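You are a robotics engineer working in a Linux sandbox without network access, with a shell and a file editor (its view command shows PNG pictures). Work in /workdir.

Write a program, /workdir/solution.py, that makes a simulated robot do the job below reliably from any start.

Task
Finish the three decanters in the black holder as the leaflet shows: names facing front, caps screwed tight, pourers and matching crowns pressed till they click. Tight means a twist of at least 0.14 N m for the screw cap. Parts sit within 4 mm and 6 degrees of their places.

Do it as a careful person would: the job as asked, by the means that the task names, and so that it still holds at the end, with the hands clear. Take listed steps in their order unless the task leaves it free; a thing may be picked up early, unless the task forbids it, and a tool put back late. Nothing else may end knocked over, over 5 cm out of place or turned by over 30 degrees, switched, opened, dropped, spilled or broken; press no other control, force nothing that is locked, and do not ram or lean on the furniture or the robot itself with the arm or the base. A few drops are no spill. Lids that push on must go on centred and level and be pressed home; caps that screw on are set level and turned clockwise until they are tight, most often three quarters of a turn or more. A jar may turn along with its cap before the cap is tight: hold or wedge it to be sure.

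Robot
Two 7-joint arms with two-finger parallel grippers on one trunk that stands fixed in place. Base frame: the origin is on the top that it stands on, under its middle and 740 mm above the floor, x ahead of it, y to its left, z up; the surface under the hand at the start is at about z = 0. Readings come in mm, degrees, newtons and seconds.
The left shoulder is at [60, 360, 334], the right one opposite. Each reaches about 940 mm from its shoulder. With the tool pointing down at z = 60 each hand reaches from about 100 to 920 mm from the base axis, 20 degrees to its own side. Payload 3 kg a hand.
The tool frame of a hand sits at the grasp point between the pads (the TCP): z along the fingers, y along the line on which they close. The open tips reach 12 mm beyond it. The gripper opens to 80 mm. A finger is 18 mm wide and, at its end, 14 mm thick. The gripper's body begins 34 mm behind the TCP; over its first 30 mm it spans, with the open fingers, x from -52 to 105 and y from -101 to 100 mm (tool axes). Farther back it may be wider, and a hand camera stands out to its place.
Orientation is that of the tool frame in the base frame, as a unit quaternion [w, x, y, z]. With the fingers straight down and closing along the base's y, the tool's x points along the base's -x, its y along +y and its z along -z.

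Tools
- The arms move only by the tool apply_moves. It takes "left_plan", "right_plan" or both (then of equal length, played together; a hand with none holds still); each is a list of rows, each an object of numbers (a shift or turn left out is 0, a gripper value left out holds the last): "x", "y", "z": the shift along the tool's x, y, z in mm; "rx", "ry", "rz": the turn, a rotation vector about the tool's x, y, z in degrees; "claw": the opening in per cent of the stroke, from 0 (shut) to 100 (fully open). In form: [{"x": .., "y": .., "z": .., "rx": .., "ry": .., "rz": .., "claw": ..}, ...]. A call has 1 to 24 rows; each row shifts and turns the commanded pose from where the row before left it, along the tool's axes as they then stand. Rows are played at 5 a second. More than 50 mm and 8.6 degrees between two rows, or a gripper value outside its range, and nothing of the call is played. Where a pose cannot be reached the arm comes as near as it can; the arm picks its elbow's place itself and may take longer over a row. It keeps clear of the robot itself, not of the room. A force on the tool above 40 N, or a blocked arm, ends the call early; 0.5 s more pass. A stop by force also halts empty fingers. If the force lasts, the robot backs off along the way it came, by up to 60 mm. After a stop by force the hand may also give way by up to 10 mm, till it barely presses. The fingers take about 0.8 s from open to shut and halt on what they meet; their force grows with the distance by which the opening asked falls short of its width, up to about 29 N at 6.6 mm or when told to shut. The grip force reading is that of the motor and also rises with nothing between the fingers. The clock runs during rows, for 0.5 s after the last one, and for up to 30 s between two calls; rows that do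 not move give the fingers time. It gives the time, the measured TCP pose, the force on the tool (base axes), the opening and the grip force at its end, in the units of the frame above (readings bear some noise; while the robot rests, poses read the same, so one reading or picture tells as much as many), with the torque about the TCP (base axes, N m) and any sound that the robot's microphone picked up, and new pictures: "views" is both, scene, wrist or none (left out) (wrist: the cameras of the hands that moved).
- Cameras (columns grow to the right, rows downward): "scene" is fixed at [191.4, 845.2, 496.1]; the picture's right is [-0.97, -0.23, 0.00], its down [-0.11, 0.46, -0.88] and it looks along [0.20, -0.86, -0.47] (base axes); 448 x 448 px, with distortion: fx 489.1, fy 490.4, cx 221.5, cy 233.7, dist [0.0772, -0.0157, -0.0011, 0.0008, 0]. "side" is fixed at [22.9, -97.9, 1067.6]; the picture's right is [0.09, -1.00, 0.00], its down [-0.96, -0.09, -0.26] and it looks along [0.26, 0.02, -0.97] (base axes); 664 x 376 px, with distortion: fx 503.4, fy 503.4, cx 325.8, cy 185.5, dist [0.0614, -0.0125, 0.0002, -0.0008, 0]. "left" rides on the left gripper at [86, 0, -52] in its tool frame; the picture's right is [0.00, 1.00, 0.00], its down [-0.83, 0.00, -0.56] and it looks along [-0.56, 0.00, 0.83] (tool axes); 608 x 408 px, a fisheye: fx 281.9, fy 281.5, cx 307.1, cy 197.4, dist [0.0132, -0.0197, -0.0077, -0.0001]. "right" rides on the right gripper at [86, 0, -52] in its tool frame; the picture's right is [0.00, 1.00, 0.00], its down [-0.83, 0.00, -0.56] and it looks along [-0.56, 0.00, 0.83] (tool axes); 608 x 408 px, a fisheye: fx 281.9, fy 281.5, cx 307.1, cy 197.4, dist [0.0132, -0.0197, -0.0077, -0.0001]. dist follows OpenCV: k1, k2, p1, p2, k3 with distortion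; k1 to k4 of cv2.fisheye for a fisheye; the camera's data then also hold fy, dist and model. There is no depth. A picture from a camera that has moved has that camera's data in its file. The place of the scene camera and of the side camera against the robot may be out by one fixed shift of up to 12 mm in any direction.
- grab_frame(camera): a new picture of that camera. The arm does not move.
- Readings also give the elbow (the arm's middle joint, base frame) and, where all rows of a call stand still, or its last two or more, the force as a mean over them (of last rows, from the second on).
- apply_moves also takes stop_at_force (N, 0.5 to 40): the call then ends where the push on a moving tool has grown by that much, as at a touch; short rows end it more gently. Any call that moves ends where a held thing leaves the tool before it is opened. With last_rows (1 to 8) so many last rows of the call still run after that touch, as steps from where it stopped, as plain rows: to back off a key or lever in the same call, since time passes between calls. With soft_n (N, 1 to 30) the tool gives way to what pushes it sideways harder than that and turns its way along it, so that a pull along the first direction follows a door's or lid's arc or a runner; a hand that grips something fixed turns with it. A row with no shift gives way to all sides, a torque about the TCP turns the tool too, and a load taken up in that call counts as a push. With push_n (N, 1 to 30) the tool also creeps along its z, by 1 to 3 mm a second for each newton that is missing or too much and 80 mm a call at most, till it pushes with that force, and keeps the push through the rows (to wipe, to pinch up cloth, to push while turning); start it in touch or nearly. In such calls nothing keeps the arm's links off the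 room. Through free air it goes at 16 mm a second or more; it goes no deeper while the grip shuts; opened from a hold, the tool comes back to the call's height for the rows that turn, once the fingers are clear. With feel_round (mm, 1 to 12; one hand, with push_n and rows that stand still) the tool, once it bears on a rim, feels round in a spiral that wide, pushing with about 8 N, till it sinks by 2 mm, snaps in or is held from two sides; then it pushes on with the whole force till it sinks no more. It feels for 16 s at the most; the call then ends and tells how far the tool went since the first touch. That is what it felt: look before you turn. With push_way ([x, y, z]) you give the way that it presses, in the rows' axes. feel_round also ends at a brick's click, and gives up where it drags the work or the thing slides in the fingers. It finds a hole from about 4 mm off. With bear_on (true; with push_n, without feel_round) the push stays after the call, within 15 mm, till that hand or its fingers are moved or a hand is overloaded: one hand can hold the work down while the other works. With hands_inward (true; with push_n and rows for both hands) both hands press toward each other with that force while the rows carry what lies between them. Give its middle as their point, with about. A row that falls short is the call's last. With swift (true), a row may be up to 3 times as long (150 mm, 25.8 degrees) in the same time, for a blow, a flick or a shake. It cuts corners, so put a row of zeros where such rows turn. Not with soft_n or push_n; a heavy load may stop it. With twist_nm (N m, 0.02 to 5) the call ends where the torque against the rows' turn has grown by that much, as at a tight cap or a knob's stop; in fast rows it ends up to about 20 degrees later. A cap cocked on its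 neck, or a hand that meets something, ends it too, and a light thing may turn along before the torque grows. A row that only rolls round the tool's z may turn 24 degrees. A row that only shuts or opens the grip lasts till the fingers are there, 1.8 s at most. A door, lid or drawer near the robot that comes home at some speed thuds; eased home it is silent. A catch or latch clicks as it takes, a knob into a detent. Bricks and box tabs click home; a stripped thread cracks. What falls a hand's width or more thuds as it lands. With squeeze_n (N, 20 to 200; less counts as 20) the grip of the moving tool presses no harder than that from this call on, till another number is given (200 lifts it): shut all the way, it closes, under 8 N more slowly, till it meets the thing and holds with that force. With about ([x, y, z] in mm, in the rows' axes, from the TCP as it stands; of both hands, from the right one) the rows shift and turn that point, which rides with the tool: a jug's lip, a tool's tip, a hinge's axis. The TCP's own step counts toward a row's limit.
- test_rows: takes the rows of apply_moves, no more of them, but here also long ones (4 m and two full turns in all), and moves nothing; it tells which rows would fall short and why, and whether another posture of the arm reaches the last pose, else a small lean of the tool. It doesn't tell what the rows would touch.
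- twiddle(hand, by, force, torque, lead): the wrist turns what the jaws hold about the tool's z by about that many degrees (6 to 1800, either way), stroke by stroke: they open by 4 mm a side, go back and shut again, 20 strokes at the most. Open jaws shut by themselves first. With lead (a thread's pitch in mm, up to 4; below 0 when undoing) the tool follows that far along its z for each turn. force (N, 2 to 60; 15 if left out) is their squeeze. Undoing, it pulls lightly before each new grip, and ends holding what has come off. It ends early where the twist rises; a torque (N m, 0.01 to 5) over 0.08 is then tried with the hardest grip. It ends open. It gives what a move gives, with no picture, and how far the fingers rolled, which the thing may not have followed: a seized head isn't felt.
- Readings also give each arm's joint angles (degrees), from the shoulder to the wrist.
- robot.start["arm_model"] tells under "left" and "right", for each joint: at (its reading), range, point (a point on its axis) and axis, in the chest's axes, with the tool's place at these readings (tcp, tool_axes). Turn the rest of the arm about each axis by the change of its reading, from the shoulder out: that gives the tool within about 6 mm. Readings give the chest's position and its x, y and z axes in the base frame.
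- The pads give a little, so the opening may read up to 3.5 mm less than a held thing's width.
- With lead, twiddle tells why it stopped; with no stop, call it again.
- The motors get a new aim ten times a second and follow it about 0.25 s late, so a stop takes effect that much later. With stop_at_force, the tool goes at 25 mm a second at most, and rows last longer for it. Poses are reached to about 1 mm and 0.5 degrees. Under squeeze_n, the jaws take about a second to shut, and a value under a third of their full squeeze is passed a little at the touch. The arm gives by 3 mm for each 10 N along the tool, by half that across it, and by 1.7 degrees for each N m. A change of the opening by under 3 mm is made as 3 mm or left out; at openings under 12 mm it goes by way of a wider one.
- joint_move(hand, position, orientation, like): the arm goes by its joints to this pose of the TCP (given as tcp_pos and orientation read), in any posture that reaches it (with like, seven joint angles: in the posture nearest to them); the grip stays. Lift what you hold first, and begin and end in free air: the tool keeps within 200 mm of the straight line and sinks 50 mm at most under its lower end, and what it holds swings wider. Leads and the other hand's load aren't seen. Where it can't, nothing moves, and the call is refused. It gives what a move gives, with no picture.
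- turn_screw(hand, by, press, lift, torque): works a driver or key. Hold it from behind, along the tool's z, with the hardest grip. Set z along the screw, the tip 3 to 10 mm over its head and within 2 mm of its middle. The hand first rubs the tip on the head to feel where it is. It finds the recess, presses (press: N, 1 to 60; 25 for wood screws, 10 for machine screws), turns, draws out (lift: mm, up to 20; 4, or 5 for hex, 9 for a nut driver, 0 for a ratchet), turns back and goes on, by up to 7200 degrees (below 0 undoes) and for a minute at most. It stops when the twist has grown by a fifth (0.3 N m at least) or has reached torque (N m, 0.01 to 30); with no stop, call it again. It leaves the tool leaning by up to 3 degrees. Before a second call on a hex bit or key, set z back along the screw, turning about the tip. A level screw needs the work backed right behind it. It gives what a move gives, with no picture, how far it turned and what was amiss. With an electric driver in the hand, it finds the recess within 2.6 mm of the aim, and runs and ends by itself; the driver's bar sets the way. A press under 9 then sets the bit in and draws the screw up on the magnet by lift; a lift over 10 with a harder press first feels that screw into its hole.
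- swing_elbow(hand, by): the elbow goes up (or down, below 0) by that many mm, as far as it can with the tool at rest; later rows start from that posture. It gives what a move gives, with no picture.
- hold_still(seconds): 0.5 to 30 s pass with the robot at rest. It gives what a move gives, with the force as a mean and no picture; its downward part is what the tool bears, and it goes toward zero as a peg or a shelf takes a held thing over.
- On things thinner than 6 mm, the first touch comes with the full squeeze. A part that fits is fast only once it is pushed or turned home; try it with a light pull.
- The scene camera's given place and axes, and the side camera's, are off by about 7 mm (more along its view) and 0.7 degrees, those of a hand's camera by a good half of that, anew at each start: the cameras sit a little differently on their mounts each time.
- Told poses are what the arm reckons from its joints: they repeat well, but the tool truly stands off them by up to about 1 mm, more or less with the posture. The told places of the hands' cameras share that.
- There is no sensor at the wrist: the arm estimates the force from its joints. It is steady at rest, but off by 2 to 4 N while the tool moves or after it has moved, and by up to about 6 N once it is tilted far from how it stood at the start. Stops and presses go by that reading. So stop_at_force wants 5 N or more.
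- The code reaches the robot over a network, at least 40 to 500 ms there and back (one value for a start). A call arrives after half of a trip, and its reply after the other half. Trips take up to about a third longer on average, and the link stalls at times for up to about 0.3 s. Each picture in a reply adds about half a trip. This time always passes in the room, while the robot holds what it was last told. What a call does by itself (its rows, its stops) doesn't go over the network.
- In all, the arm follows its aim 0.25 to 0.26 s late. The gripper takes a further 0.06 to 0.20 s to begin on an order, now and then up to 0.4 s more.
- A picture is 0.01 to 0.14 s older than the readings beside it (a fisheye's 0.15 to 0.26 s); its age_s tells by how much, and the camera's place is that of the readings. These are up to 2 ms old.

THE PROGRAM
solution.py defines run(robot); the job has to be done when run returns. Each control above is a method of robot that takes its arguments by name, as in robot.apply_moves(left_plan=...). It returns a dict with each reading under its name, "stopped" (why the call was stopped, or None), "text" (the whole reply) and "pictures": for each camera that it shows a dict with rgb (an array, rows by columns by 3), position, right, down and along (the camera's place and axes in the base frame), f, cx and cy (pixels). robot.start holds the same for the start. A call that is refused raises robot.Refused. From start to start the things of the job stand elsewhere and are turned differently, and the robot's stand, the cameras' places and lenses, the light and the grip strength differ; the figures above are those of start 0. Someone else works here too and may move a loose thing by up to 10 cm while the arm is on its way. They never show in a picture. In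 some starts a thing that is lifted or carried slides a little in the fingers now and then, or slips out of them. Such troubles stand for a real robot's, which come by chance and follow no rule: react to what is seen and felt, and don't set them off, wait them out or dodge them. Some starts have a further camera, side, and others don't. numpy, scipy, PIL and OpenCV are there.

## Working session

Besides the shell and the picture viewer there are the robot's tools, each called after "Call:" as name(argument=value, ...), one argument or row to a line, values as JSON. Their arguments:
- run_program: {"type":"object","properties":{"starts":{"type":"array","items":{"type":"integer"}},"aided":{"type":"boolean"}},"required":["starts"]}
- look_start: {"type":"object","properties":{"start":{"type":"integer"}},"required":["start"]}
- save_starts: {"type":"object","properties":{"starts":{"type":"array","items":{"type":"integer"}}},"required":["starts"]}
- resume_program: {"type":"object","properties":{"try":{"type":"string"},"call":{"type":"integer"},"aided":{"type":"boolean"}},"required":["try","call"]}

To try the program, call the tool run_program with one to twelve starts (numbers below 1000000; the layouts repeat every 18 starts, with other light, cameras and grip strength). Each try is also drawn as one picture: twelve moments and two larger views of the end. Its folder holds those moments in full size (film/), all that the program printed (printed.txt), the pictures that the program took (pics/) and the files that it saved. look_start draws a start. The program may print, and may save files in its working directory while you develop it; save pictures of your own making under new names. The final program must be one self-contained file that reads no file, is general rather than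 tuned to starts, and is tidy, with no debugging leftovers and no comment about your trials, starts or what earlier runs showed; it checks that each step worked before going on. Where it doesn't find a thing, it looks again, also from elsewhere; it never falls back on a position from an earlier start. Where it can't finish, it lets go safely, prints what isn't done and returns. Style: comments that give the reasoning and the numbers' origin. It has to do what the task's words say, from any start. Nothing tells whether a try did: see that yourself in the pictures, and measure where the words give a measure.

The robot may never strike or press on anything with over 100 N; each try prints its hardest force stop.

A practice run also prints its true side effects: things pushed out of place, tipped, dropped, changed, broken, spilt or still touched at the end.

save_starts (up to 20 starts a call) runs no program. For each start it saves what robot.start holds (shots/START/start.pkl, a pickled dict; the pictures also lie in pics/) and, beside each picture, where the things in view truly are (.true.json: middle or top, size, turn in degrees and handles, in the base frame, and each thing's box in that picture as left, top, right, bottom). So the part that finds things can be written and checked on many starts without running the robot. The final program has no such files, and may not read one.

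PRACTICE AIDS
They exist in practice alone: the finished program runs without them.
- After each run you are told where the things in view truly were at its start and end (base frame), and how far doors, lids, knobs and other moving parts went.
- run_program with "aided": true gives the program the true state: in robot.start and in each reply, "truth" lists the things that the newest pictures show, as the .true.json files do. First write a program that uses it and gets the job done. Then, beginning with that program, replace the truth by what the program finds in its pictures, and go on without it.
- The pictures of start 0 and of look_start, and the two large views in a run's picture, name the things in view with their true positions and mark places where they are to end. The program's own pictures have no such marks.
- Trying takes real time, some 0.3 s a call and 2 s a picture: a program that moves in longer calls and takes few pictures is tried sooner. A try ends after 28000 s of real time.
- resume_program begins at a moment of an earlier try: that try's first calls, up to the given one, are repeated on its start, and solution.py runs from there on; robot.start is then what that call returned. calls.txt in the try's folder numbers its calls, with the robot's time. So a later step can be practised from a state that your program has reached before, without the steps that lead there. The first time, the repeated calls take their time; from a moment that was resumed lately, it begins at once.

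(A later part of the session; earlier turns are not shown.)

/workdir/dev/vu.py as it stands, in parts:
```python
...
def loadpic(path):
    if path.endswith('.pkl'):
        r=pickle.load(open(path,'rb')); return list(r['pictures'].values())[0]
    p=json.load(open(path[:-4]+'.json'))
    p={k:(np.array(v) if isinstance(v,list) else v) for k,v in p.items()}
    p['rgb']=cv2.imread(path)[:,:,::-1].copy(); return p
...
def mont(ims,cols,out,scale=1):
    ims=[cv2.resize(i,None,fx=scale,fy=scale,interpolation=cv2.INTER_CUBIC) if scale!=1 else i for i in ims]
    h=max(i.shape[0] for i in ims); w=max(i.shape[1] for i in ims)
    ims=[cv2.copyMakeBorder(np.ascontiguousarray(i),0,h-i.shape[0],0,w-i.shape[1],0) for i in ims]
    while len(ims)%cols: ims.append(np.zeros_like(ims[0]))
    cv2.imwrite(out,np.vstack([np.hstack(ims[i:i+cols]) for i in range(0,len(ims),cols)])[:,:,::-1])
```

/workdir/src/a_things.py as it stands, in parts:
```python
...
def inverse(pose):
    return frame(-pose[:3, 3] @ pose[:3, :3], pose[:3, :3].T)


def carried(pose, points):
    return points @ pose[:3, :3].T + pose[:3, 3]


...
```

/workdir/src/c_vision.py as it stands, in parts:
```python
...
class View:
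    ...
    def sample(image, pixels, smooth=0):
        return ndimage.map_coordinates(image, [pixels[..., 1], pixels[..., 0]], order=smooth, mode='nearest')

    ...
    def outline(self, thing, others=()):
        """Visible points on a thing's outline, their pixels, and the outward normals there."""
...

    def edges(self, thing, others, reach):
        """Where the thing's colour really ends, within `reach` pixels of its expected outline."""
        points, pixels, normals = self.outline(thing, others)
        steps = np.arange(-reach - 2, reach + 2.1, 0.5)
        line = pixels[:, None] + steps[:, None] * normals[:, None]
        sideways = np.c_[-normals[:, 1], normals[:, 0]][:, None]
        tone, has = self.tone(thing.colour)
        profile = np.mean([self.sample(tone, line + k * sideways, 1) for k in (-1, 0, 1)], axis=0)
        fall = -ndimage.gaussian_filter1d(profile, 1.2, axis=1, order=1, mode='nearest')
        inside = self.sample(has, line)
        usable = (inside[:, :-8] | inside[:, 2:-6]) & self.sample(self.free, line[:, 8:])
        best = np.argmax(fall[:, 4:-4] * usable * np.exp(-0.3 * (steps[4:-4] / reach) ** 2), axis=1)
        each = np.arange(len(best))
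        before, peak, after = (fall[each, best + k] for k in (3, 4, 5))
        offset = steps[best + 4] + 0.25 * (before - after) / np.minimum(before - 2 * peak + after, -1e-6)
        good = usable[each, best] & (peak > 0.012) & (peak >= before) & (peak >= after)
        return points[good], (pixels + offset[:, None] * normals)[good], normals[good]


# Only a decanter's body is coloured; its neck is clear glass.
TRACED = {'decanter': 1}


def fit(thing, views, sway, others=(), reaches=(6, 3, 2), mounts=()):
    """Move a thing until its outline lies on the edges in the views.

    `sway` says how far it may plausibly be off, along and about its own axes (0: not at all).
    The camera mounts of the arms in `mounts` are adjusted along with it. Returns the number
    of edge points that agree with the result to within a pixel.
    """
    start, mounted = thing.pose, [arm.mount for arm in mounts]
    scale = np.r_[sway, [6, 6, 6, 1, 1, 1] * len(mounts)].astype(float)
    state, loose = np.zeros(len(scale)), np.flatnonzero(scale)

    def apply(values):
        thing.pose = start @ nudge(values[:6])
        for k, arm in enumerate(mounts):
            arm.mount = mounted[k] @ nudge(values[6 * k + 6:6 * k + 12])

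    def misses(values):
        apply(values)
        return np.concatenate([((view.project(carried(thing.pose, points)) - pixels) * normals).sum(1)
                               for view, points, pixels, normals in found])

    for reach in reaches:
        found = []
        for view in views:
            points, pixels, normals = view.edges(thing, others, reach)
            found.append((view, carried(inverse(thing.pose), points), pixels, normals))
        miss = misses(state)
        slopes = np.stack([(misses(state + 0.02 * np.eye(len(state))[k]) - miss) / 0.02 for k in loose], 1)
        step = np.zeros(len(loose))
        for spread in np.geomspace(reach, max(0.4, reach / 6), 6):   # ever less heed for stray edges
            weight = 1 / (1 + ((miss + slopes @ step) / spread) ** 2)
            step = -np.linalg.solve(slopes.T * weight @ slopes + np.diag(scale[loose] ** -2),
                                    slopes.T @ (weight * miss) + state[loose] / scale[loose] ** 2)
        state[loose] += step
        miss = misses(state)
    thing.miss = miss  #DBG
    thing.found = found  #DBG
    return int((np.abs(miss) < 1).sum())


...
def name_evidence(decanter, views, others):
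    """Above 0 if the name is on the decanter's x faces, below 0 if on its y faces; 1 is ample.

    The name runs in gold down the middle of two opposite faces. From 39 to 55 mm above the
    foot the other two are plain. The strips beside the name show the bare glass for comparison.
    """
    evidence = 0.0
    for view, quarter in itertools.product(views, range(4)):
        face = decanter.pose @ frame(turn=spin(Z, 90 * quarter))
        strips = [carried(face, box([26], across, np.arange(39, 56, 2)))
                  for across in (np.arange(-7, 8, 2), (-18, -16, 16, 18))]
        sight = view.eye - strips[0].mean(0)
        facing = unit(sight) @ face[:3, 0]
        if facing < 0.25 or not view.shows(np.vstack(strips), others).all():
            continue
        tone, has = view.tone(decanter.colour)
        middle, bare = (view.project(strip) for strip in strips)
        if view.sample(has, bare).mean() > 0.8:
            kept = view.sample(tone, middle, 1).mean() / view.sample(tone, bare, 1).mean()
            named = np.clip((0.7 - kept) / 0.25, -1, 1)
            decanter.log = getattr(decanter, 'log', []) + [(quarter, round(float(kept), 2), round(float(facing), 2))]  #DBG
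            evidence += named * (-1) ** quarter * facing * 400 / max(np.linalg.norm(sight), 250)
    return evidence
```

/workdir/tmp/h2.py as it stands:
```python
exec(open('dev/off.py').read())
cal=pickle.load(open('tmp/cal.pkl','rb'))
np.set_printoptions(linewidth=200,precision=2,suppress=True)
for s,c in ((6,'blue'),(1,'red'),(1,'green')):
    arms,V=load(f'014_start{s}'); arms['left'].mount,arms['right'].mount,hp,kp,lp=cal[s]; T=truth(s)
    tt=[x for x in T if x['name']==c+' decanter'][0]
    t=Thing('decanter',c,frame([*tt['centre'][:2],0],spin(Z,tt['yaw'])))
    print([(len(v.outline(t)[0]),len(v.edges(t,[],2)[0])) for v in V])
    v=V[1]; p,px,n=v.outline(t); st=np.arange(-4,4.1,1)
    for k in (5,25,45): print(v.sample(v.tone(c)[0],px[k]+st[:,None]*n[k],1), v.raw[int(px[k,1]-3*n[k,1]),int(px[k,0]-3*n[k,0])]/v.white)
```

```bash
cd /workdir; python3 - <<'EOF'
import re
s=open('src/c_vision.py').read()
a=s.index('    def edges(self'); b=s.index('# Only a decanter')
s=s[:a]+'''    def edges(self, thing, others, reach):
        """Where the thing really ends, within `reach` pixels of its expected outline.

        The cameras smear colour over a few pixels but keep brightness sharp. So the colour has
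        to fade across an edge, and the step in brightness then places it. Returns outline
        points, edge pixels, normals and weights.
        """
        points, pixels, normals = self.outline(thing, others)
        steps = np.arange(-reach - 3, reach + 3.1, 0.5)
        line = pixels[:, None] + steps[:, None] * normals[:, None]
        sideways = np.c_[-normals[:, 1], normals[:, 0]][:, None]
        tone, dark = (np.mean([self.sample(self.tone(colour)[0], line + k * sideways, 1) for k in (-1, 0, 1)], 0)
                      for colour in (thing.colour, 'black'))
        fall, contrast = (ndimage.gaussian_filter1d(profile, 1.0, axis=1, order=1)[:, 5:-5]
                          for profile in (-tone, dark))
        fades = np.clip(np.minimum(tone[:, :-10], tone[:, :-10] - tone[:, 10:]) / 0.1, 0, 1)
        strength = np.abs(contrast) + np.maximum(fall, 0)
        trust = strength * fades * self.sample(self.free, line[:, 10:]) * np.exp(-0.3 * (steps[5:-5] / reach) ** 2)
        peaks = (strength[:, 1:-1] >= strength[:, :-2]) & (strength[:, 1:-1] > strength[:, 2:])
        best = np.argmax(trust[:, 1:-1] * peaks, axis=1) + 1
        each = np.arange(len(best))
        before, peak, after = (strength[each, best + k] for k in (-1, 0, 1))
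        offset = steps[best + 5] + 0.25 * (before - after) / np.minimum(before - 2 * peak + after, -1e-6)
        weight = np.clip(trust[each, best] / 0.06, 0, 1) * peaks[each, best - 1]
        good = weight > 0.15
        return points[good], (pixels + offset[:, None] * normals)[good], normals[good], weight[good]


'''+s[b:]
s=s.replace('''            points, pixels, normals = view.edges(thing, others, reach)
            found.append((view, carried(inverse(thing.pose), points), pixels, normals))
''','''            points, pixels, normals, weight = view.edges(thing, others, reach)
            found.append((view, carried(inverse(thing.pose), points), pixels, normals))
            trust.append(weight)
''').replace("        found = []\n        for view in views:\n            points, pixels, normals, w","        found, trust = [], []\n        for view in views:\n            points, pixels, normals, w")
s=s.replace("weight = 1 / (1 + ((miss","weight = np.concatenate(trust) / (1 + ((miss")
s=s.replace("scale = np.r_[sway, [6, 6, 6, 1, 1, 1] * len(mounts)].astype(float)","scale = np.r_[sway, [6, 6, 6, 1, 1, 1] * len(mounts), 0.15].astype(float)")
s=s.replace("""                               for view, points, pixels, normals in found])""","""                               for view, points, pixels, normals in found]) - values[-1]""")
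s=s.replace("    thing.miss = miss  #DBG","    thing.miss = miss; thing.bias = state[-1]  #DBG")
open('src/c_vision.py','w').write(s)
EOF
python3 tmp/h.py; python3 tmp/h2.py 2>&1 | grep '^\[('
```

```text
0 5.2  decr 0.92(-0,1)y1.2e4.4 decb 0.67(-0,1)y0.4e5.1 decg 0.79(-0,1)y-0.5e6.1 cror 0.92(-1,2) crob 0.93(-1,2) crog 0.92(-1,2) capg 1.00(-0,1) capg 0.95(-1,1) capg 0.95(-0,2) REJ0.74 colg 1.00(-0,1) colg 1.00(-0,1) colg 1.00(-1,1)
1 5.4  decr 0.87(-2,-0)y1.1e4.0 decb 0.88(-1,0)y0.1e3.1 decg 0.88(-1,-1)y-0.0e3.5 cror 0.99(-1,-0) crob 0.95(-1,-1) crog 0.95(-1,0) capg 1.00(-0,-1) capg 0.97(-1,-1) capg 0.95(-1,-1) REJ0.76 colg 1.00(-1,0) colg 1.00(-1,-0) colg 1.00(-1,-0)
2 5.8  decr 0.94(-0,0)y-0.7e3.3 decb 0.79(-1,1)y0.2e6.4 decg 0.82(-1,-0)y-0.9e5.9 cror 0.99(-2,-1) REJ0.33 crob 0.96(-2,-1) crog 0.94(-2,-1) capg 1.00(-2,-2) capg 1.00(-2,-2) capg 1.00(-1,-2) REJ0.78 colg 1.00(-1,-1) colg 1.00(-1,-0) colg 1.00(-1,-1)
3 6.5  decr 0.97(-1,-0)y-0.9e3.3 decb 0.69(-1,-1)y1.4e4.8 decg 0.83(-1,-0)y-0.6e5.4 cror 0.99(-1,1) crob 0.93(-1,0) crog 0.93(-2,0) capg 1.00(-1,-1) capg 0.96(-1,-0) capg 0.94(-0,-1) REJ0.77 colg 1.00(-2,-0) colg 1.00(-1,0) colg 1.00(-1,0)
5 5.4  decr 0.76(-0,0)y-0.8e1.3 decb 0.71(0,-0)y-0.7e6.7 decg 0.80(-0,1)y0.7e6.1 cror 0.99(-0,1) crob 0.93(-0,0) crog 0.92(0,1) capg 1.00(0,-0) capg 1.00(-0,-1) capg 1.00(1,0) REJ0.71 colg 1.00(0,-1) colg 1.00(-0,-0) colg 0.96(-1,-0)
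6 5.4  decr 0.88(0,0)y-1.2e3.0 decb 0.72(1,-0)y1.2e5.2 decg 0.83(1,0)y0.5e4.8 cror 0.98(0,0) crob 0.95(-0,0) crog 0.94(-0,-0) capg 0.97(0,-1) capg 0.92(1,-0) capg 0.88(0,-0) REJ0.74 colg 1.00(-0,0) colg 1.00(0,0) colg 0.97(-0,0)
7 5.2  decr 0.94(-1,1)y-1.3e3.7 decb 0.82(-1,2)y0.2e6.1 decg 0.80(-1,1)y0.5e5.7 cror 0.99(-1,2) crob 0.81(-1,2) crog 0.94(-1,2) capg 1.00(-1,1) capg 1.00(-1,1) capg 1.00(-1,1) REJ0.74 colg 1.00(-1,1) colg 1.00(-1,0) colg 1.00(-1,1)
8 5.7  decr 0.94(1,-1)y-2.1e4.1 decb 0.70(2,-1)y1.4e5.7 decg 0.78(1,-1)y0.3e6.7 cror 0.99(2,-1) crob 0.93(2,-1) crog 0.93(2,-0) capg 0.99(2,-1) capg 0.96(2,-2) capg 0.95(2,-2) REJ0.70 colg 1.00(1,-1) colg 1.00(2,-1) colg 0.99(1,0)
9 6.7  decr 0.95(-1,-1)y-0.8e2.6 decb 0.84(-1,0)y1.5e3.1 decg 0.71(-1,0)y1.9e4.4 cror 0.99(-2,1) crob 0.93(-2,0) crog 0.93(-2,1) capg 1.00(-1,-0) capg 1.00(-1,-1) capg 1.00(-0,-0) REJ0.72 colg 1.00(-1,-0) colg 1.00(-2,-0) colg 0.96(-1,-0)
0 [0.86  0.913 0.965 1.02  1.115 1.177 1.21 ]
1 [0.05   0.07   0.097  0.23   0.543  0.6626 0.69  ]
[(50, 37), (49, 42), (31, 28), (75, 69), (0, 0), (68, 64), (67, 63), (23, 22), (43, 40), (28, 27), (0, 0), (71, 63), (49, 46), (22, 19)]
[(50, 46), (44, 44), (41, 38), (49, 49), (0, 0), (0, 0), (0, 0), (0, 0), (34, 31), (41, 38), (0, 0), (16, 16), (51, 42), (0, 0)]
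```

```bash
cd /workdir; sed -i 's/np.clip((0.7 - kept) \/ 0.25, -1, 1)/np.clip((0.77 - kept) \/ 0.2, -1, 1)/' src/c_vision.py; python3 - <<'EOF'
import sys; sys.path.insert(0,'dev')
from vu import *
ims=[loadpic(f)['rgb'][::-1,::-1][10:270,170:430] for f in ['runs/005_start4/d2.pkl','runs/005_start4/c2.pkl','runs/005_start4/p0.pkl','runs/006_start4/p2.pkl','runs/006_start4/p5.pkl','runs/006_start4/s2.pkl','runs/010_start4/k2.pkl','runs/010_start4/k5.pkl']]
mont(ims,4,'tmp/a.png',1.25)
EOF
```

```text
(no output)
```

View /workdir/tmp/a.png

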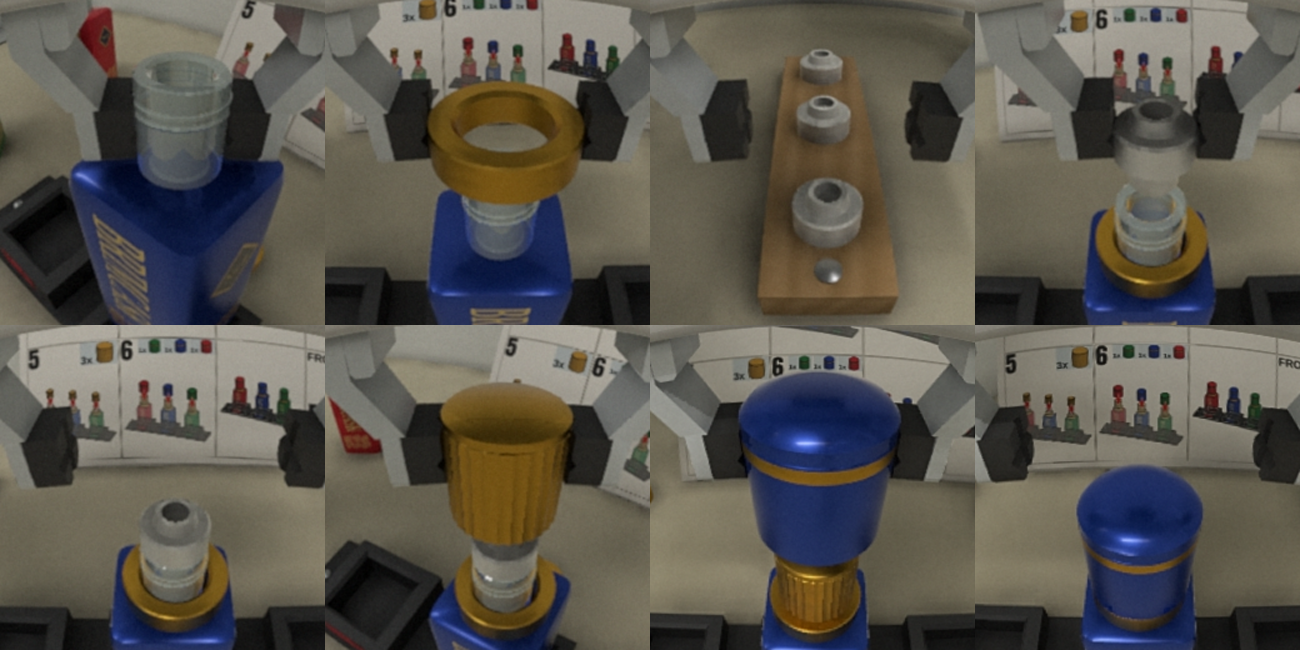

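```bash
cd /workdir && ls -la . src dev tmp && cat src/a_things.py
```

```text
.:
total 56
drwxr-xr-x  9 agent agent  4096 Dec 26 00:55 .
drwxr-xr-x 22 root  root   4096 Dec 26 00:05 ..
drwxr-xr-x  2 agent agent  4096 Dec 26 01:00 dev
drwxr-xr-x  2 agent agent  4096 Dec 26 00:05 pics
drwxr-xr-x 23 agent agent  4096 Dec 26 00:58 runs
drwxr-xr-x 20 agent agent  4096 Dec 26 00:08 shots
-rw-r--r--  1 agent agent 19066 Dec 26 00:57 solution.py
drwxr-xr-x  2 agent agent  4096 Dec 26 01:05 src
drwxr-xr-x  3 agent agent  4096 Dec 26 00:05 start0
drwxr-xr-x  2 agent agent  4096 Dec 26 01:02 tmp

dev:
total 84
drwxr-xr-x 2 agent agent 4096 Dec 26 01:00 .
drwxr-xr-x 9 agent agent 4096 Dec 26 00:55 ..
-rw-r--r-- 1 agent agent 1125 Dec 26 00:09 e1.py
-rw-r--r-- 1 agent agent  524 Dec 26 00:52 e10.py
-rw-r--r-- 1 agent agent  710 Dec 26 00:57 e11.py
-rw-r--r-- 1 agent agent 1979 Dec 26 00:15 e2.py
-rw-r--r-- 1 agent agent 2136 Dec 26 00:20 e3.py
-rw-r--r-- 1 agent agent 1109 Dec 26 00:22 e4.py
-rw-r--r-- 1 agent agent  441 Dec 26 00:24 e5.py
-rw-r--r-- 1 agent agent  457 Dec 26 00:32 e6.py
-rw-r--r-- 1 agent agent  846 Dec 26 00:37 e7.py
-rw-r--r-- 1 agent agent 1883 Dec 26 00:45 e8.py
-rw-r--r-- 1 agent agent 1588 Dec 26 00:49 e9.py
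-rw-r--r-- 1 agent agent 5015 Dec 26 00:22 explib.py
-rw-r--r-- 1 agent agent 7181 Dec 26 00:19 fit0.py
-rw-r--r-- 1 agent agent 2699 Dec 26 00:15 kin.py
-rw-r--r-- 1 agent agent 1539 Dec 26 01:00 off.py
-rw-r--r-- 1 agent agent  375 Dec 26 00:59 truth.py
-rw-r--r-- 1 agent agent 1641 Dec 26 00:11 vu.py

src:
total 48
drwxr-xr-x 2 agent agent  4096 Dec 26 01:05 .
drwxr-xr-x 9 agent agent  4096 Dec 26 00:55 ..
-rw-r--r-- 1 agent agent  6776 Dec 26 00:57 a_things.py
-rw-r--r-- 1 agent agent 10294 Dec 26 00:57 b_arm.py
-rw-r--r-- 1 agent agent 15577 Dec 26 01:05 c_vision.py
-rw-r--r-- 1 agent agent  1286 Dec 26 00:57 z_debug.py

tmp:
total 15228
drwxr-xr-x 2 agent agent    4096 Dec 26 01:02 .
drwxr-xr-x 9 agent agent    4096 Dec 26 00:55 ..
-rw-r--r-- 1 agent agent 1107552 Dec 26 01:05 a.png
-rw-r--r-- 1 agent agent 2469112 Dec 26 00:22 b.png
-rw-r--r-- 1 agent agent    7367 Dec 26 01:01 cal.pkl
-rw-r--r-- 1 agent agent    1121 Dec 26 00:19 f1.py
-rw-r--r-- 1 agent agent    3395 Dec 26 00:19 f2.py
-rw-r--r-- 1 agent agent    1558 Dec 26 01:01 h.py
-rw-r--r-- 1 agent agent     674 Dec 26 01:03 h2.py
-rw-r--r-- 1 agent agent     616 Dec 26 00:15 k1.py
-rw-r--r-- 1 agent agent 2640455 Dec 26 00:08 m_scene0.png
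-rw-r--r-- 1 agent agent 2735127 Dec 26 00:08 m_scene1.png
-rw-r--r-- 1 agent agent 2198939 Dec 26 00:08 m_side0.png
-rw-r--r-- 1 agent agent 2248903 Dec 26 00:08 m_side1.png
-rw-r--r-- 1 agent agent 2124809 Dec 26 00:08 m_side2.png
-rw-r--r-- 1 agent agent     863 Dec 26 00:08 mont.py
-rw-r--r-- 1 agent agent     353 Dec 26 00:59 mv.py
-rw-r--r-- 1 agent agent     664 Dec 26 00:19 q4.pkl
-rw-r--r-- 1 agent agent     688 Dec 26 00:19 q4b.pkl
-rw-r--r-- 1 agent agent     406 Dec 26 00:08 tr.py
"""Finish three decanters in their holder, as the leaflet shows.

The leaflet's order is kept: decanters, collars, pourers, screw caps, crowns.
Everything is found with the two hand cameras, which are first calibrated on the
holder. Each part is measured again just before it is gripped, and once more in
the fingers, together with its seat, just before it goes on. Heights, clicks, the
twist and a last look tell whether a step has worked.

Lengths are in mm, angles in degrees, forces in N. A pose is a 4 x 4 matrix in the
base frame; a thing's pose sits in the middle of its foot, with z along its axis.
"""
import itertools
from collections import namedtuple

import cv2
import numpy as np
from scipy import ndimage
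from scipy.spatial.transform import Rotation

X, Y, Z = np.eye(3)


class Setback(Exception):
    """A step has not worked; the text says why."""


# ------------------------------------------------------------------ geometry

def spin(axis, degrees):
    """Rotation matrix about a unit axis, or a stack of them for an array of angles."""
    k = np.cross(np.eye(3), axis)
    t = np.radians(degrees)[..., None, None]
    return np.eye(3) + np.sin(t) * k + (1 - np.cos(t)) * (k @ k)


def frame(at=(0, 0, 0), turn=np.eye(3)):
    pose = np.eye(4)
    pose[:3, :3], pose[:3, 3] = turn, at
    return pose


def nudge(six):
    """The pose for a shift and a rotation vector."""
    return frame(six[:3], Rotation.from_rotvec(six[3:], degrees=True).as_matrix())


def turn_vector(turn):
    return Rotation.from_matrix(turn).as_rotvec(degrees=True)


def inverse(pose):
    return frame(-pose[:3, 3] @ pose[:3, :3], pose[:3, :3].T)


def carried(pose, points):
    return points @ pose[:3, :3].T + pose[:3, 3]


def raised(pose, by):
    return frame(by * Z) @ pose


def apart(a, b):
    """Distance between two poses, seen from above."""
    return float(np.linalg.norm(a[:2, 3] - b[:2, 3]))


def tilt(pose):
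    return float(np.degrees(np.arccos(np.clip(pose[2, 2], -1, 1))))


def unit(v):
    return v / (np.linalg.norm(v, axis=-1, keepdims=True) + 1e-12)


def tool_turn(yaw, lean=0):
    """Fingers down, the camera looking towards yaw; a lean swings the fingers that way too."""
    return spin(Z, yaw) @ spin(Y, -lean) @ np.diag([-1.0, 1.0, -1.0])


def lathe(*profile, sides=40):
    """Corner points of a round solid from (radius, height) pairs."""
    a = np.arange(sides) * 2 * np.pi / sides
    return np.vstack([np.c_[r * np.cos(a), r * np.sin(a), np.full(sides, z)] for r, z in profile])


def block(corner, *profile):
    """Corner points of a solid with rounded uprights from (half x, half y, height) triples."""
    a = np.radians([0, 22.5, 45, 67.5, 90])
    layers = [np.c_[hx + corner * (np.cos(a) - 1), hy + corner * (np.sin(a) - 1), np.full(5, z)]
              for hx, hy, z in profile]
    return np.vstack([layer * [sx, sy, 1] for layer in layers for sx in (1, -1) for sy in (1, -1)])


def box(xs, ys, zs):
    return np.array(list(itertools.product(xs, ys, zs)), float)


def skin(xs, ys, zs, step):
    """Points all over the faces of a box."""
    spans = np.array([xs, ys, zs], float)
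    grid = box(*(np.linspace(a, b, int(np.ceil(abs(b - a) / step)) + 1) for a, b in spans))
    return grid[(grid[:, :, None] == spans).any((1, 2))]


# -------------------------------------------------------------------- things

# For clearances and lines of sight a convex piece is wrapped in planes with these normals.
FACETS = unit(np.vstack([lathe((1, 0), sides=16), lathe((1, 1), (1, -1), sides=8), Z, -Z]))

POCKET_PITCH = 112   # between the holder's three pockets
RACK_PITCH = 55      # between the pourers in their rack

# Each thing as convex pieces, measured from its outline in pictures taken all round it.
SHAPES = {
    'decanter': [np.vstack([block(5, (24.5, 24.5, 0), (26, 26, 2), (26, 26, 102), (25, 25, 104.5),
                                  (23, 23, 106)), lathe((13, 110))]),
                 lathe((12.5, 106), (12.5, 136))],
    'collar': [lathe((20.5, 0), (21, 0.5), (21, 11), (20, 12))],
    'pourer': [lathe((12, 12), (12, 21)), lathe((6.5, 21), (6.5, 27)), lathe((8.5, 0), (8.5, 12))],
    'cap': [lathe((16.5, 0), (16.5, 32), (15.8, 33.5), (14.5, 34.2), (7, 35))],
    'crown': [lathe((20.5, 0), (21, 0.5), (21, 42), (20.1, 44.1), (18, 45), (10, 46.5), (1, 47))],
    'holder': [block(4, (40, 182, 0), (41.4, 183.4, 0.6), (42, 184, 2), (42, 184, 6),
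                     (41.4, 183.4, 7.4), (40, 182, 8))]
              + [box((-38, 38), (y - 38, y + 38), (8, 31)) for y in (-POCKET_PITCH, 0, POCKET_PITCH)],
    'rack': [block(1, (22, 85.5, 0), (22, 85.5, 14))],
    'leaflet': [box((0, 4), (-210, 210), (0, 327)) @ spin(Y, 36).T],
}


class Thing:
    """Something in the room: its kind, colour and shape, and where it is believed to be."""

    def __init__(self, kind, colour=None, pose=np.eye(4), pieces=None):
        self.kind, self.colour, self.pose = kind, colour, pose
        self.pieces = SHAPES[kind] if pieces is None else pieces
        self.planes = np.array([(piece @ FACETS.T).max(0) for piece in self.pieces])
        corners = np.vstack(self.pieces)
        self.heart = (corners.min(0) + corners.max(0)) / 2
        self.size = np.linalg.norm(corners - self.heart, axis=1).max()

    def __str__(self):
        return f'{self.colour} {self.kind}' if self.kind in ('decanter', 'crown') else self.kind

    @property
    def middle(self):
        return carried(self.pose, self.heart)

    def distance(self, points):
        """How far the points are from the surface, at the least."""
        heights = carried(inverse(self.pose), points) @ FACETS.T
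        return np.min([(heights - planes).max(1) for planes in self.planes], axis=0)

    def crossed(self, eye, points, margin):
        """Where the lines from the eye (0) to the points (1) enter each piece; inf if they don't."""
        back = inverse(self.pose)
        eye = carried(back, eye)
        slope = (carried(back, points) - eye) @ FACETS.T + 1e-9
        hits = (self.planes + margin - eye @ FACETS.T)[:, None] / slope
        enter = np.where(slope < 0, hits, 0).max(2)
        leave = np.where(slope > 0, hits, np.inf).min(2)
        return np.where(enter < leave, enter, np.inf)


def fixture(xs, ys, zs, pose=np.eye(4)):
    return Thing('fixture', pose=pose, pieces=[box(xs, ys, zs)])


def clearance(points, radii, things, enough=40.0):
    """The smallest gap between some balls and some things, counted up to `enough`."""
    radii = np.broadcast_to(radii, len(points))
    for thing in things:
        near = np.linalg.norm(points - thing.middle, axis=1) - radii < thing.size + enough
        if near.any():
            enough = min(enough, (thing.distance(points[near]) - radii[near]).min())
    return enough
```

```bash
cd /workdir && cat src/b_arm.py && cat src/z_debug.py
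```

```text
# ---------------------------------------------------------------------- arms

# The hand in tool axes. The outer sizes are the data sheet's; pictures of the hand show that
# only a narrow spine (camera in front, a small block behind) stands out from the flat body.
HAND_BOXES = [((-27, 27), (-103, 103), (-112, -34)),
              ((-53, 108), (-18, 18), (-95, -42)),
              ((-55, 55), (-90, 90), (-148, -108))]
HAND_SKIN = np.vstack([skin(*b, step=16) for b in HAND_BOXES])
TIP = 12   # the finger tips reach this far beyond the TCP


def finger_boxes(opening):
    """Slim tips and thicker roots."""
    return [((-half, half), (side * opening / 2, side * (opening / 2 + thick)), zs)
            for side in (1, -1) for half, thick, zs in ((9.5, 15, (-8, TIP)), (11, 27, (-34, -8)))]


def finger_skin(opening):
    return np.vstack([skin(*b, step=7) for b in finger_boxes(opening)])


def angle_about(axis, u, v):
    """The turn about the axis that takes u towards v."""
    return np.degrees(np.arctan2(np.cross(u, v) @ axis, (u * v).sum(-1) - (u @ axis) * (v @ axis)))


def two_turns(a, b, u, v, sign):
    """The angles about the square axes b, then a, that take u to v; sign picks one of two."""
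    along_a, along_b = v @ a, u @ b
    across = sign * np.sqrt((v * v).sum(-1) - along_a ** 2 - along_b ** 2)
    between = along_a[..., None] * a + along_b[..., None] * b + across[..., None] * np.cross(a, b)
    return angle_about(a, between, v), angle_about(b, u, between)


class Chain:
    """One arm's kinematics, from the model that the robot gives."""

    def __init__(self, start, side):
        model = start['arm_model'][side]
        chest = frame(start['chest position'], np.array(start['chest axes']).T)
        self.zero, self.range = np.array(model['at']), np.array(model['range'])
        self.points = carried(chest, np.array(model['point']))
        self.axes = unit(np.array(model['axis']) @ chest[:3, :3].T)
        self.tool = chest @ frame(model['tcp'], np.array(model['tool_axes']).T)

    def forward(self, joints):
        """The tool's pose, and a point and the direction of each joint's axis."""
        moved, points, axes = np.eye(4), [], []
        for point, axis, angle in zip(self.points, self.axes, joints - self.zero):
            points.append(carried(moved, point))
            axes.append(moved[:3, :3] @ axis)
            turn = spin(axis, angle)
            moved = moved @ frame(point - turn @ point, turn)
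        return moved @ self.tool, points, axes

    def links(self, joints):
        """Balls (middles, radii) that cover the arm from the shoulder to the wrist."""
        tool, p, a = self.forward(joints)
        forearm = a[4] * ((p[3] - p[4]) @ a[4])
        balls = [(p[0] + (p[2] - p[0]) * s, 68) for s in (0.35, 0.65, 0.95)]
        balls += [(p[4] + forearm * s, 60) for s in (0.85, 0.65)]
        balls += [(carried(tool, -back * Z), 52) for back in (165, 210, 250)]
        for side in (1, -1):
            balls += [(p[3] + side * 50 * a[3], 65), (p[4] + side * 62 * a[5], 60),
                      (p[4] + forearm * 0.2 + side * 55 * a[5], 55),
                      (p[4] + forearm * 0.45 + side * 30 * a[5], 55)]
        return np.array([b[0] for b in balls]), np.array([b[1] for b in balls], float)

    def postures(self, pose):
        """All joint settings that reach a pose, with the last joint stepped through its range.

        With the last joint given, the wrist's place fixes the elbow's bend; the two wrist
        joints and the three shoulder joints then follow, each group in two ways.
        """
        axes, (shoulder, elbow, wrist) = self.axes, self.points[[0, 3, 4]]
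        last = np.arange(self.range[6, 0] + 4, self.range[6, 1] - 4, 2.0) - self.zero[6]
        moved = pose @ inverse(self.tool)
        turn = moved[:3, :3] @ spin(axes[6], -last)
        reach = carried(moved, self.points[6]) + turn @ (wrist - self.points[6]) - shoulder
        upper, lower = shoulder - elbow, wrist - elbow
        found = []
        with np.errstate(invalid='ignore'):
            bend = np.arccos((upper @ upper + lower @ lower - (reach ** 2).sum(1))
                             / (2 * np.linalg.norm(upper) * np.linalg.norm(lower)))
            d4 = angle_about(axes[3], lower, upper) % 360 - np.degrees(bend)
            unbend = spin(axes[3], -d4)
            for wrist_way in (1, -1):
                d5, d6 = two_turns(axes[4], axes[5], -np.einsum('nij,ni->nj', turn, reach),
                                   unbend @ upper - lower, wrist_way)
                rest = turn @ spin(axes[5], -d6) @ spin(axes[4], -d5) @ unbend
                for shoulder_way in (1, -1):
                    d1, d2 = two_turns(axes[0], axes[1], np.broadcast_to(axes[2], reach.shape),
                                       rest @ axes[2], shoulder_way)
                    d3 = angle_about(axes[2], axes[3],
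                                     spin(axes[1], -d2) @ spin(axes[0], -d1) @ rest @ axes[3])
                    found.append(np.c_[d1, d2, d3, d4, d5, d6, last])
        centre = self.range.mean(1)
        found = (np.vstack(found) + self.zero - centre + 180) % 360 - 180 + centre
        return found[self.play(found).min(1) > 3]

    def play(self, joints):
        """How far each joint is from the nearer end of its range."""
        return np.minimum(joints - self.range[:, 0], self.range[:, 1] - joints)

    def strain(self, joints):
        """Low for an upright elbow, an untwisted wrist and joints well inside their ranges.

        From such a posture straight moves leave the elbow where it is; near a joint's end, or
        at full stretch, the robot swings the elbow sideways to get on.
        """
        joints = np.atleast_2d(joints)
        cramped = (np.clip(1 - self.play(joints) / 22, 0, 1) ** 2).sum(1)
        stretched = np.clip(1 - joints[:, 3] / 70, 0, 1) ** 2
        return 6 * cramped + 20 * stretched + (joints[:, 2] / 70) ** 2 + (joints[:, 4] / 50) ** 2

    def easiest(self, pose, near=None):
        """The least strained posture for a pose, close to another if one is given; or None."""
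        found = self.postures(pose)
        if not len(found):
            return None
        cost = self.strain(found)
        if near is not None:
            cost = cost + (((found - near) / 40) ** 2).sum(1)
        return found[np.argmin(cost)]


class Arm:
    """One arm: its latest readings and the ways it moves."""

    def __init__(self, robot, side):
        self.robot, self.side = robot, side
        self.chain = Chain(robot.start, side)
        self.outward = np.sign(self.chain.points[0, 1])
        self.mount = np.eye(4)   # the camera's true pose within its told one
        self.heard = ''
        self.note(robot.start)
        self.aim = self.pose     # the commanded pose, on which rows build

    def note(self, reply):
        w, x, y, z = reply[f'{self.side}_orientation']
        self.pose = frame(reply[f'{self.side}_tcp_pos'], Rotation.from_quat([x, y, z, w]).as_matrix())
        self.joints = np.array(reply[f'{self.side}_joint angles'], float)
        self.force = np.array(reply[f'{self.side}_contact_force'], float)
        self.width = reply[f'{self.side}_gripper_width']
        self.stopped = reply.get('stopped')
        self.heard += f' {reply.get("heard") or ""}'

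    def call(self, control, **arguments):
        try:
            reply = getattr(self.robot, control)(**arguments)
        except self.robot.Refused as refusal:
            raise Setback(f'{control} was refused: {refusal}') from None
        self.note(reply)
        trace_call(self, control, arguments, reply)  #DBG
        return reply

    def play(self, rows, **options):
        return self.call('apply_moves', **{f'{self.side}_plan': rows}, **options)

    def rows_to(self, goal, step):
        """Equal rows along the straight line from the commanded pose (8.6 degrees is the limit)."""
        shift = goal[:3, 3] - self.aim[:3, 3]
        turn = turn_vector(self.aim[:3, :3].T @ goal[:3, :3])
        count = int(np.ceil(max(np.linalg.norm(shift) / step, np.linalg.norm(turn) / 8, 1)))
        axes, rows = self.aim[:3, :3], []
        for _ in range(count):
            row = np.r_[shift @ axes, turn] / count
            rows.append(dict(zip(('x', 'y', 'z', 'rx', 'ry', 'rz'), row.tolist())))
            axes = axes @ Rotation.from_rotvec(row[3:], degrees=True).as_matrix()
        return rows

    def glide(self, goal, step=40, **options):
        """Move straight to a pose. False if a touch or anything else ended the move early."""
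        rows = self.rows_to(goal, step)
        for first in range(0, len(rows), 24):
            reply = self.play(rows[first:first + 24], **options)
            if self.stopped or any('out of reach' in key for key in reply):
                self.aim = self.pose
                return False
        self.aim = goal
        return True

    def swing(self, joints):
        """Go by the joints to a posture."""
        goal = self.chain.forward(joints)[0]
        x, y, z, w = Rotation.from_matrix(goal[:3, :3]).as_quat().tolist()
        self.call('joint_move', hand=self.side, position=goal[:3, 3].tolist(),
                  orientation=[w, x, y, z], like=joints.tolist())
        self.aim = self.pose if self.stopped else goal
        return not self.stopped

    def jaws(self, opening):
        self.play([{'claw': opening / 0.8}])   # the stroke is 80 mm

    def look(self):
        """A picture from the hand's camera, after a rest longer than the picture's age."""
        self.call('hold_still', seconds=0.5)
        reply = self.robot.grab_frame(camera=self.side)
        trace_view(self, reply)  #DBG
        return View(reply['pictures'][self.side], self)

    def as_obstacle(self):
        """The arm where it stands, with its column, foot and shoulder."""
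        shoulder = self.chain.points[0]
        ball = FACETS * 1.02
        pieces = [middle + radius * ball for middle, radius in zip(*self.chain.links(self.joints))]
        pieces += [carried(self.pose, box(*b)) for b in HAND_BOXES + finger_boxes(self.width)]
        across = self.chain.forward(self.joints)[2][1]
        pieces += [shoulder + side * 55 * across + 72 * ball for side in (1, -1)]
        return Thing('arm', pieces=pieces)


import pickle, time as _time
_T = dict(n=0, t0=_time.time())
def trace_call(arm, control, arguments, reply):
    plan = arguments.get(arm.side + '_plan')
    d = ''
    if plan: d = f'{len(plan)}x' + str({k: round(v, 1) for k, v in plan[0].items() if abs(v) > .05 or k == 'claw'}).replace("'", '').replace(' ', '')
    opt = {k: v for k, v in arguments.items() if not k.endswith('_plan') and k not in ('hand', 'position', 'orientation', 'like', 'seconds')}
    ex = {k[:34]: str(v)[:120] for k, v in reply.items() if not k.startswith(('left_', 'right_', 'chest', 'stop')) and 'joints allow' not in k and k not in ('text', 'pictures', 'truth', 'time')}
    if control != 'hold_still':
        print(f'   . {reply["time"]:.0f} {arm.side[0]} {control[:5]} {d} {opt or ""} at {arm.pose[:3, 3].round(1).tolist()} j {arm.joints.round().astype(int).tolist()} F {arm.force.tolist()} w {arm.width}', (reply.get('stopped') or '')[:110], ex or '')
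def trace_view(arm, reply):
    _T['n'] += 1; _T['truth'] = reply.get('truth')
    pickle.dump(dict(pic=reply['pictures'][arm.side], side=arm.side, pose=arm.pose, width=arm.width, joints=arm.joints, mount=arm.mount, truth=reply.get('truth')), open(f'v{_T["n"]:03d}.pkl', 'wb'))
    print(f'   . view {_T["n"]} real {_time.time() - _T["t0"]:.0f} s')
```

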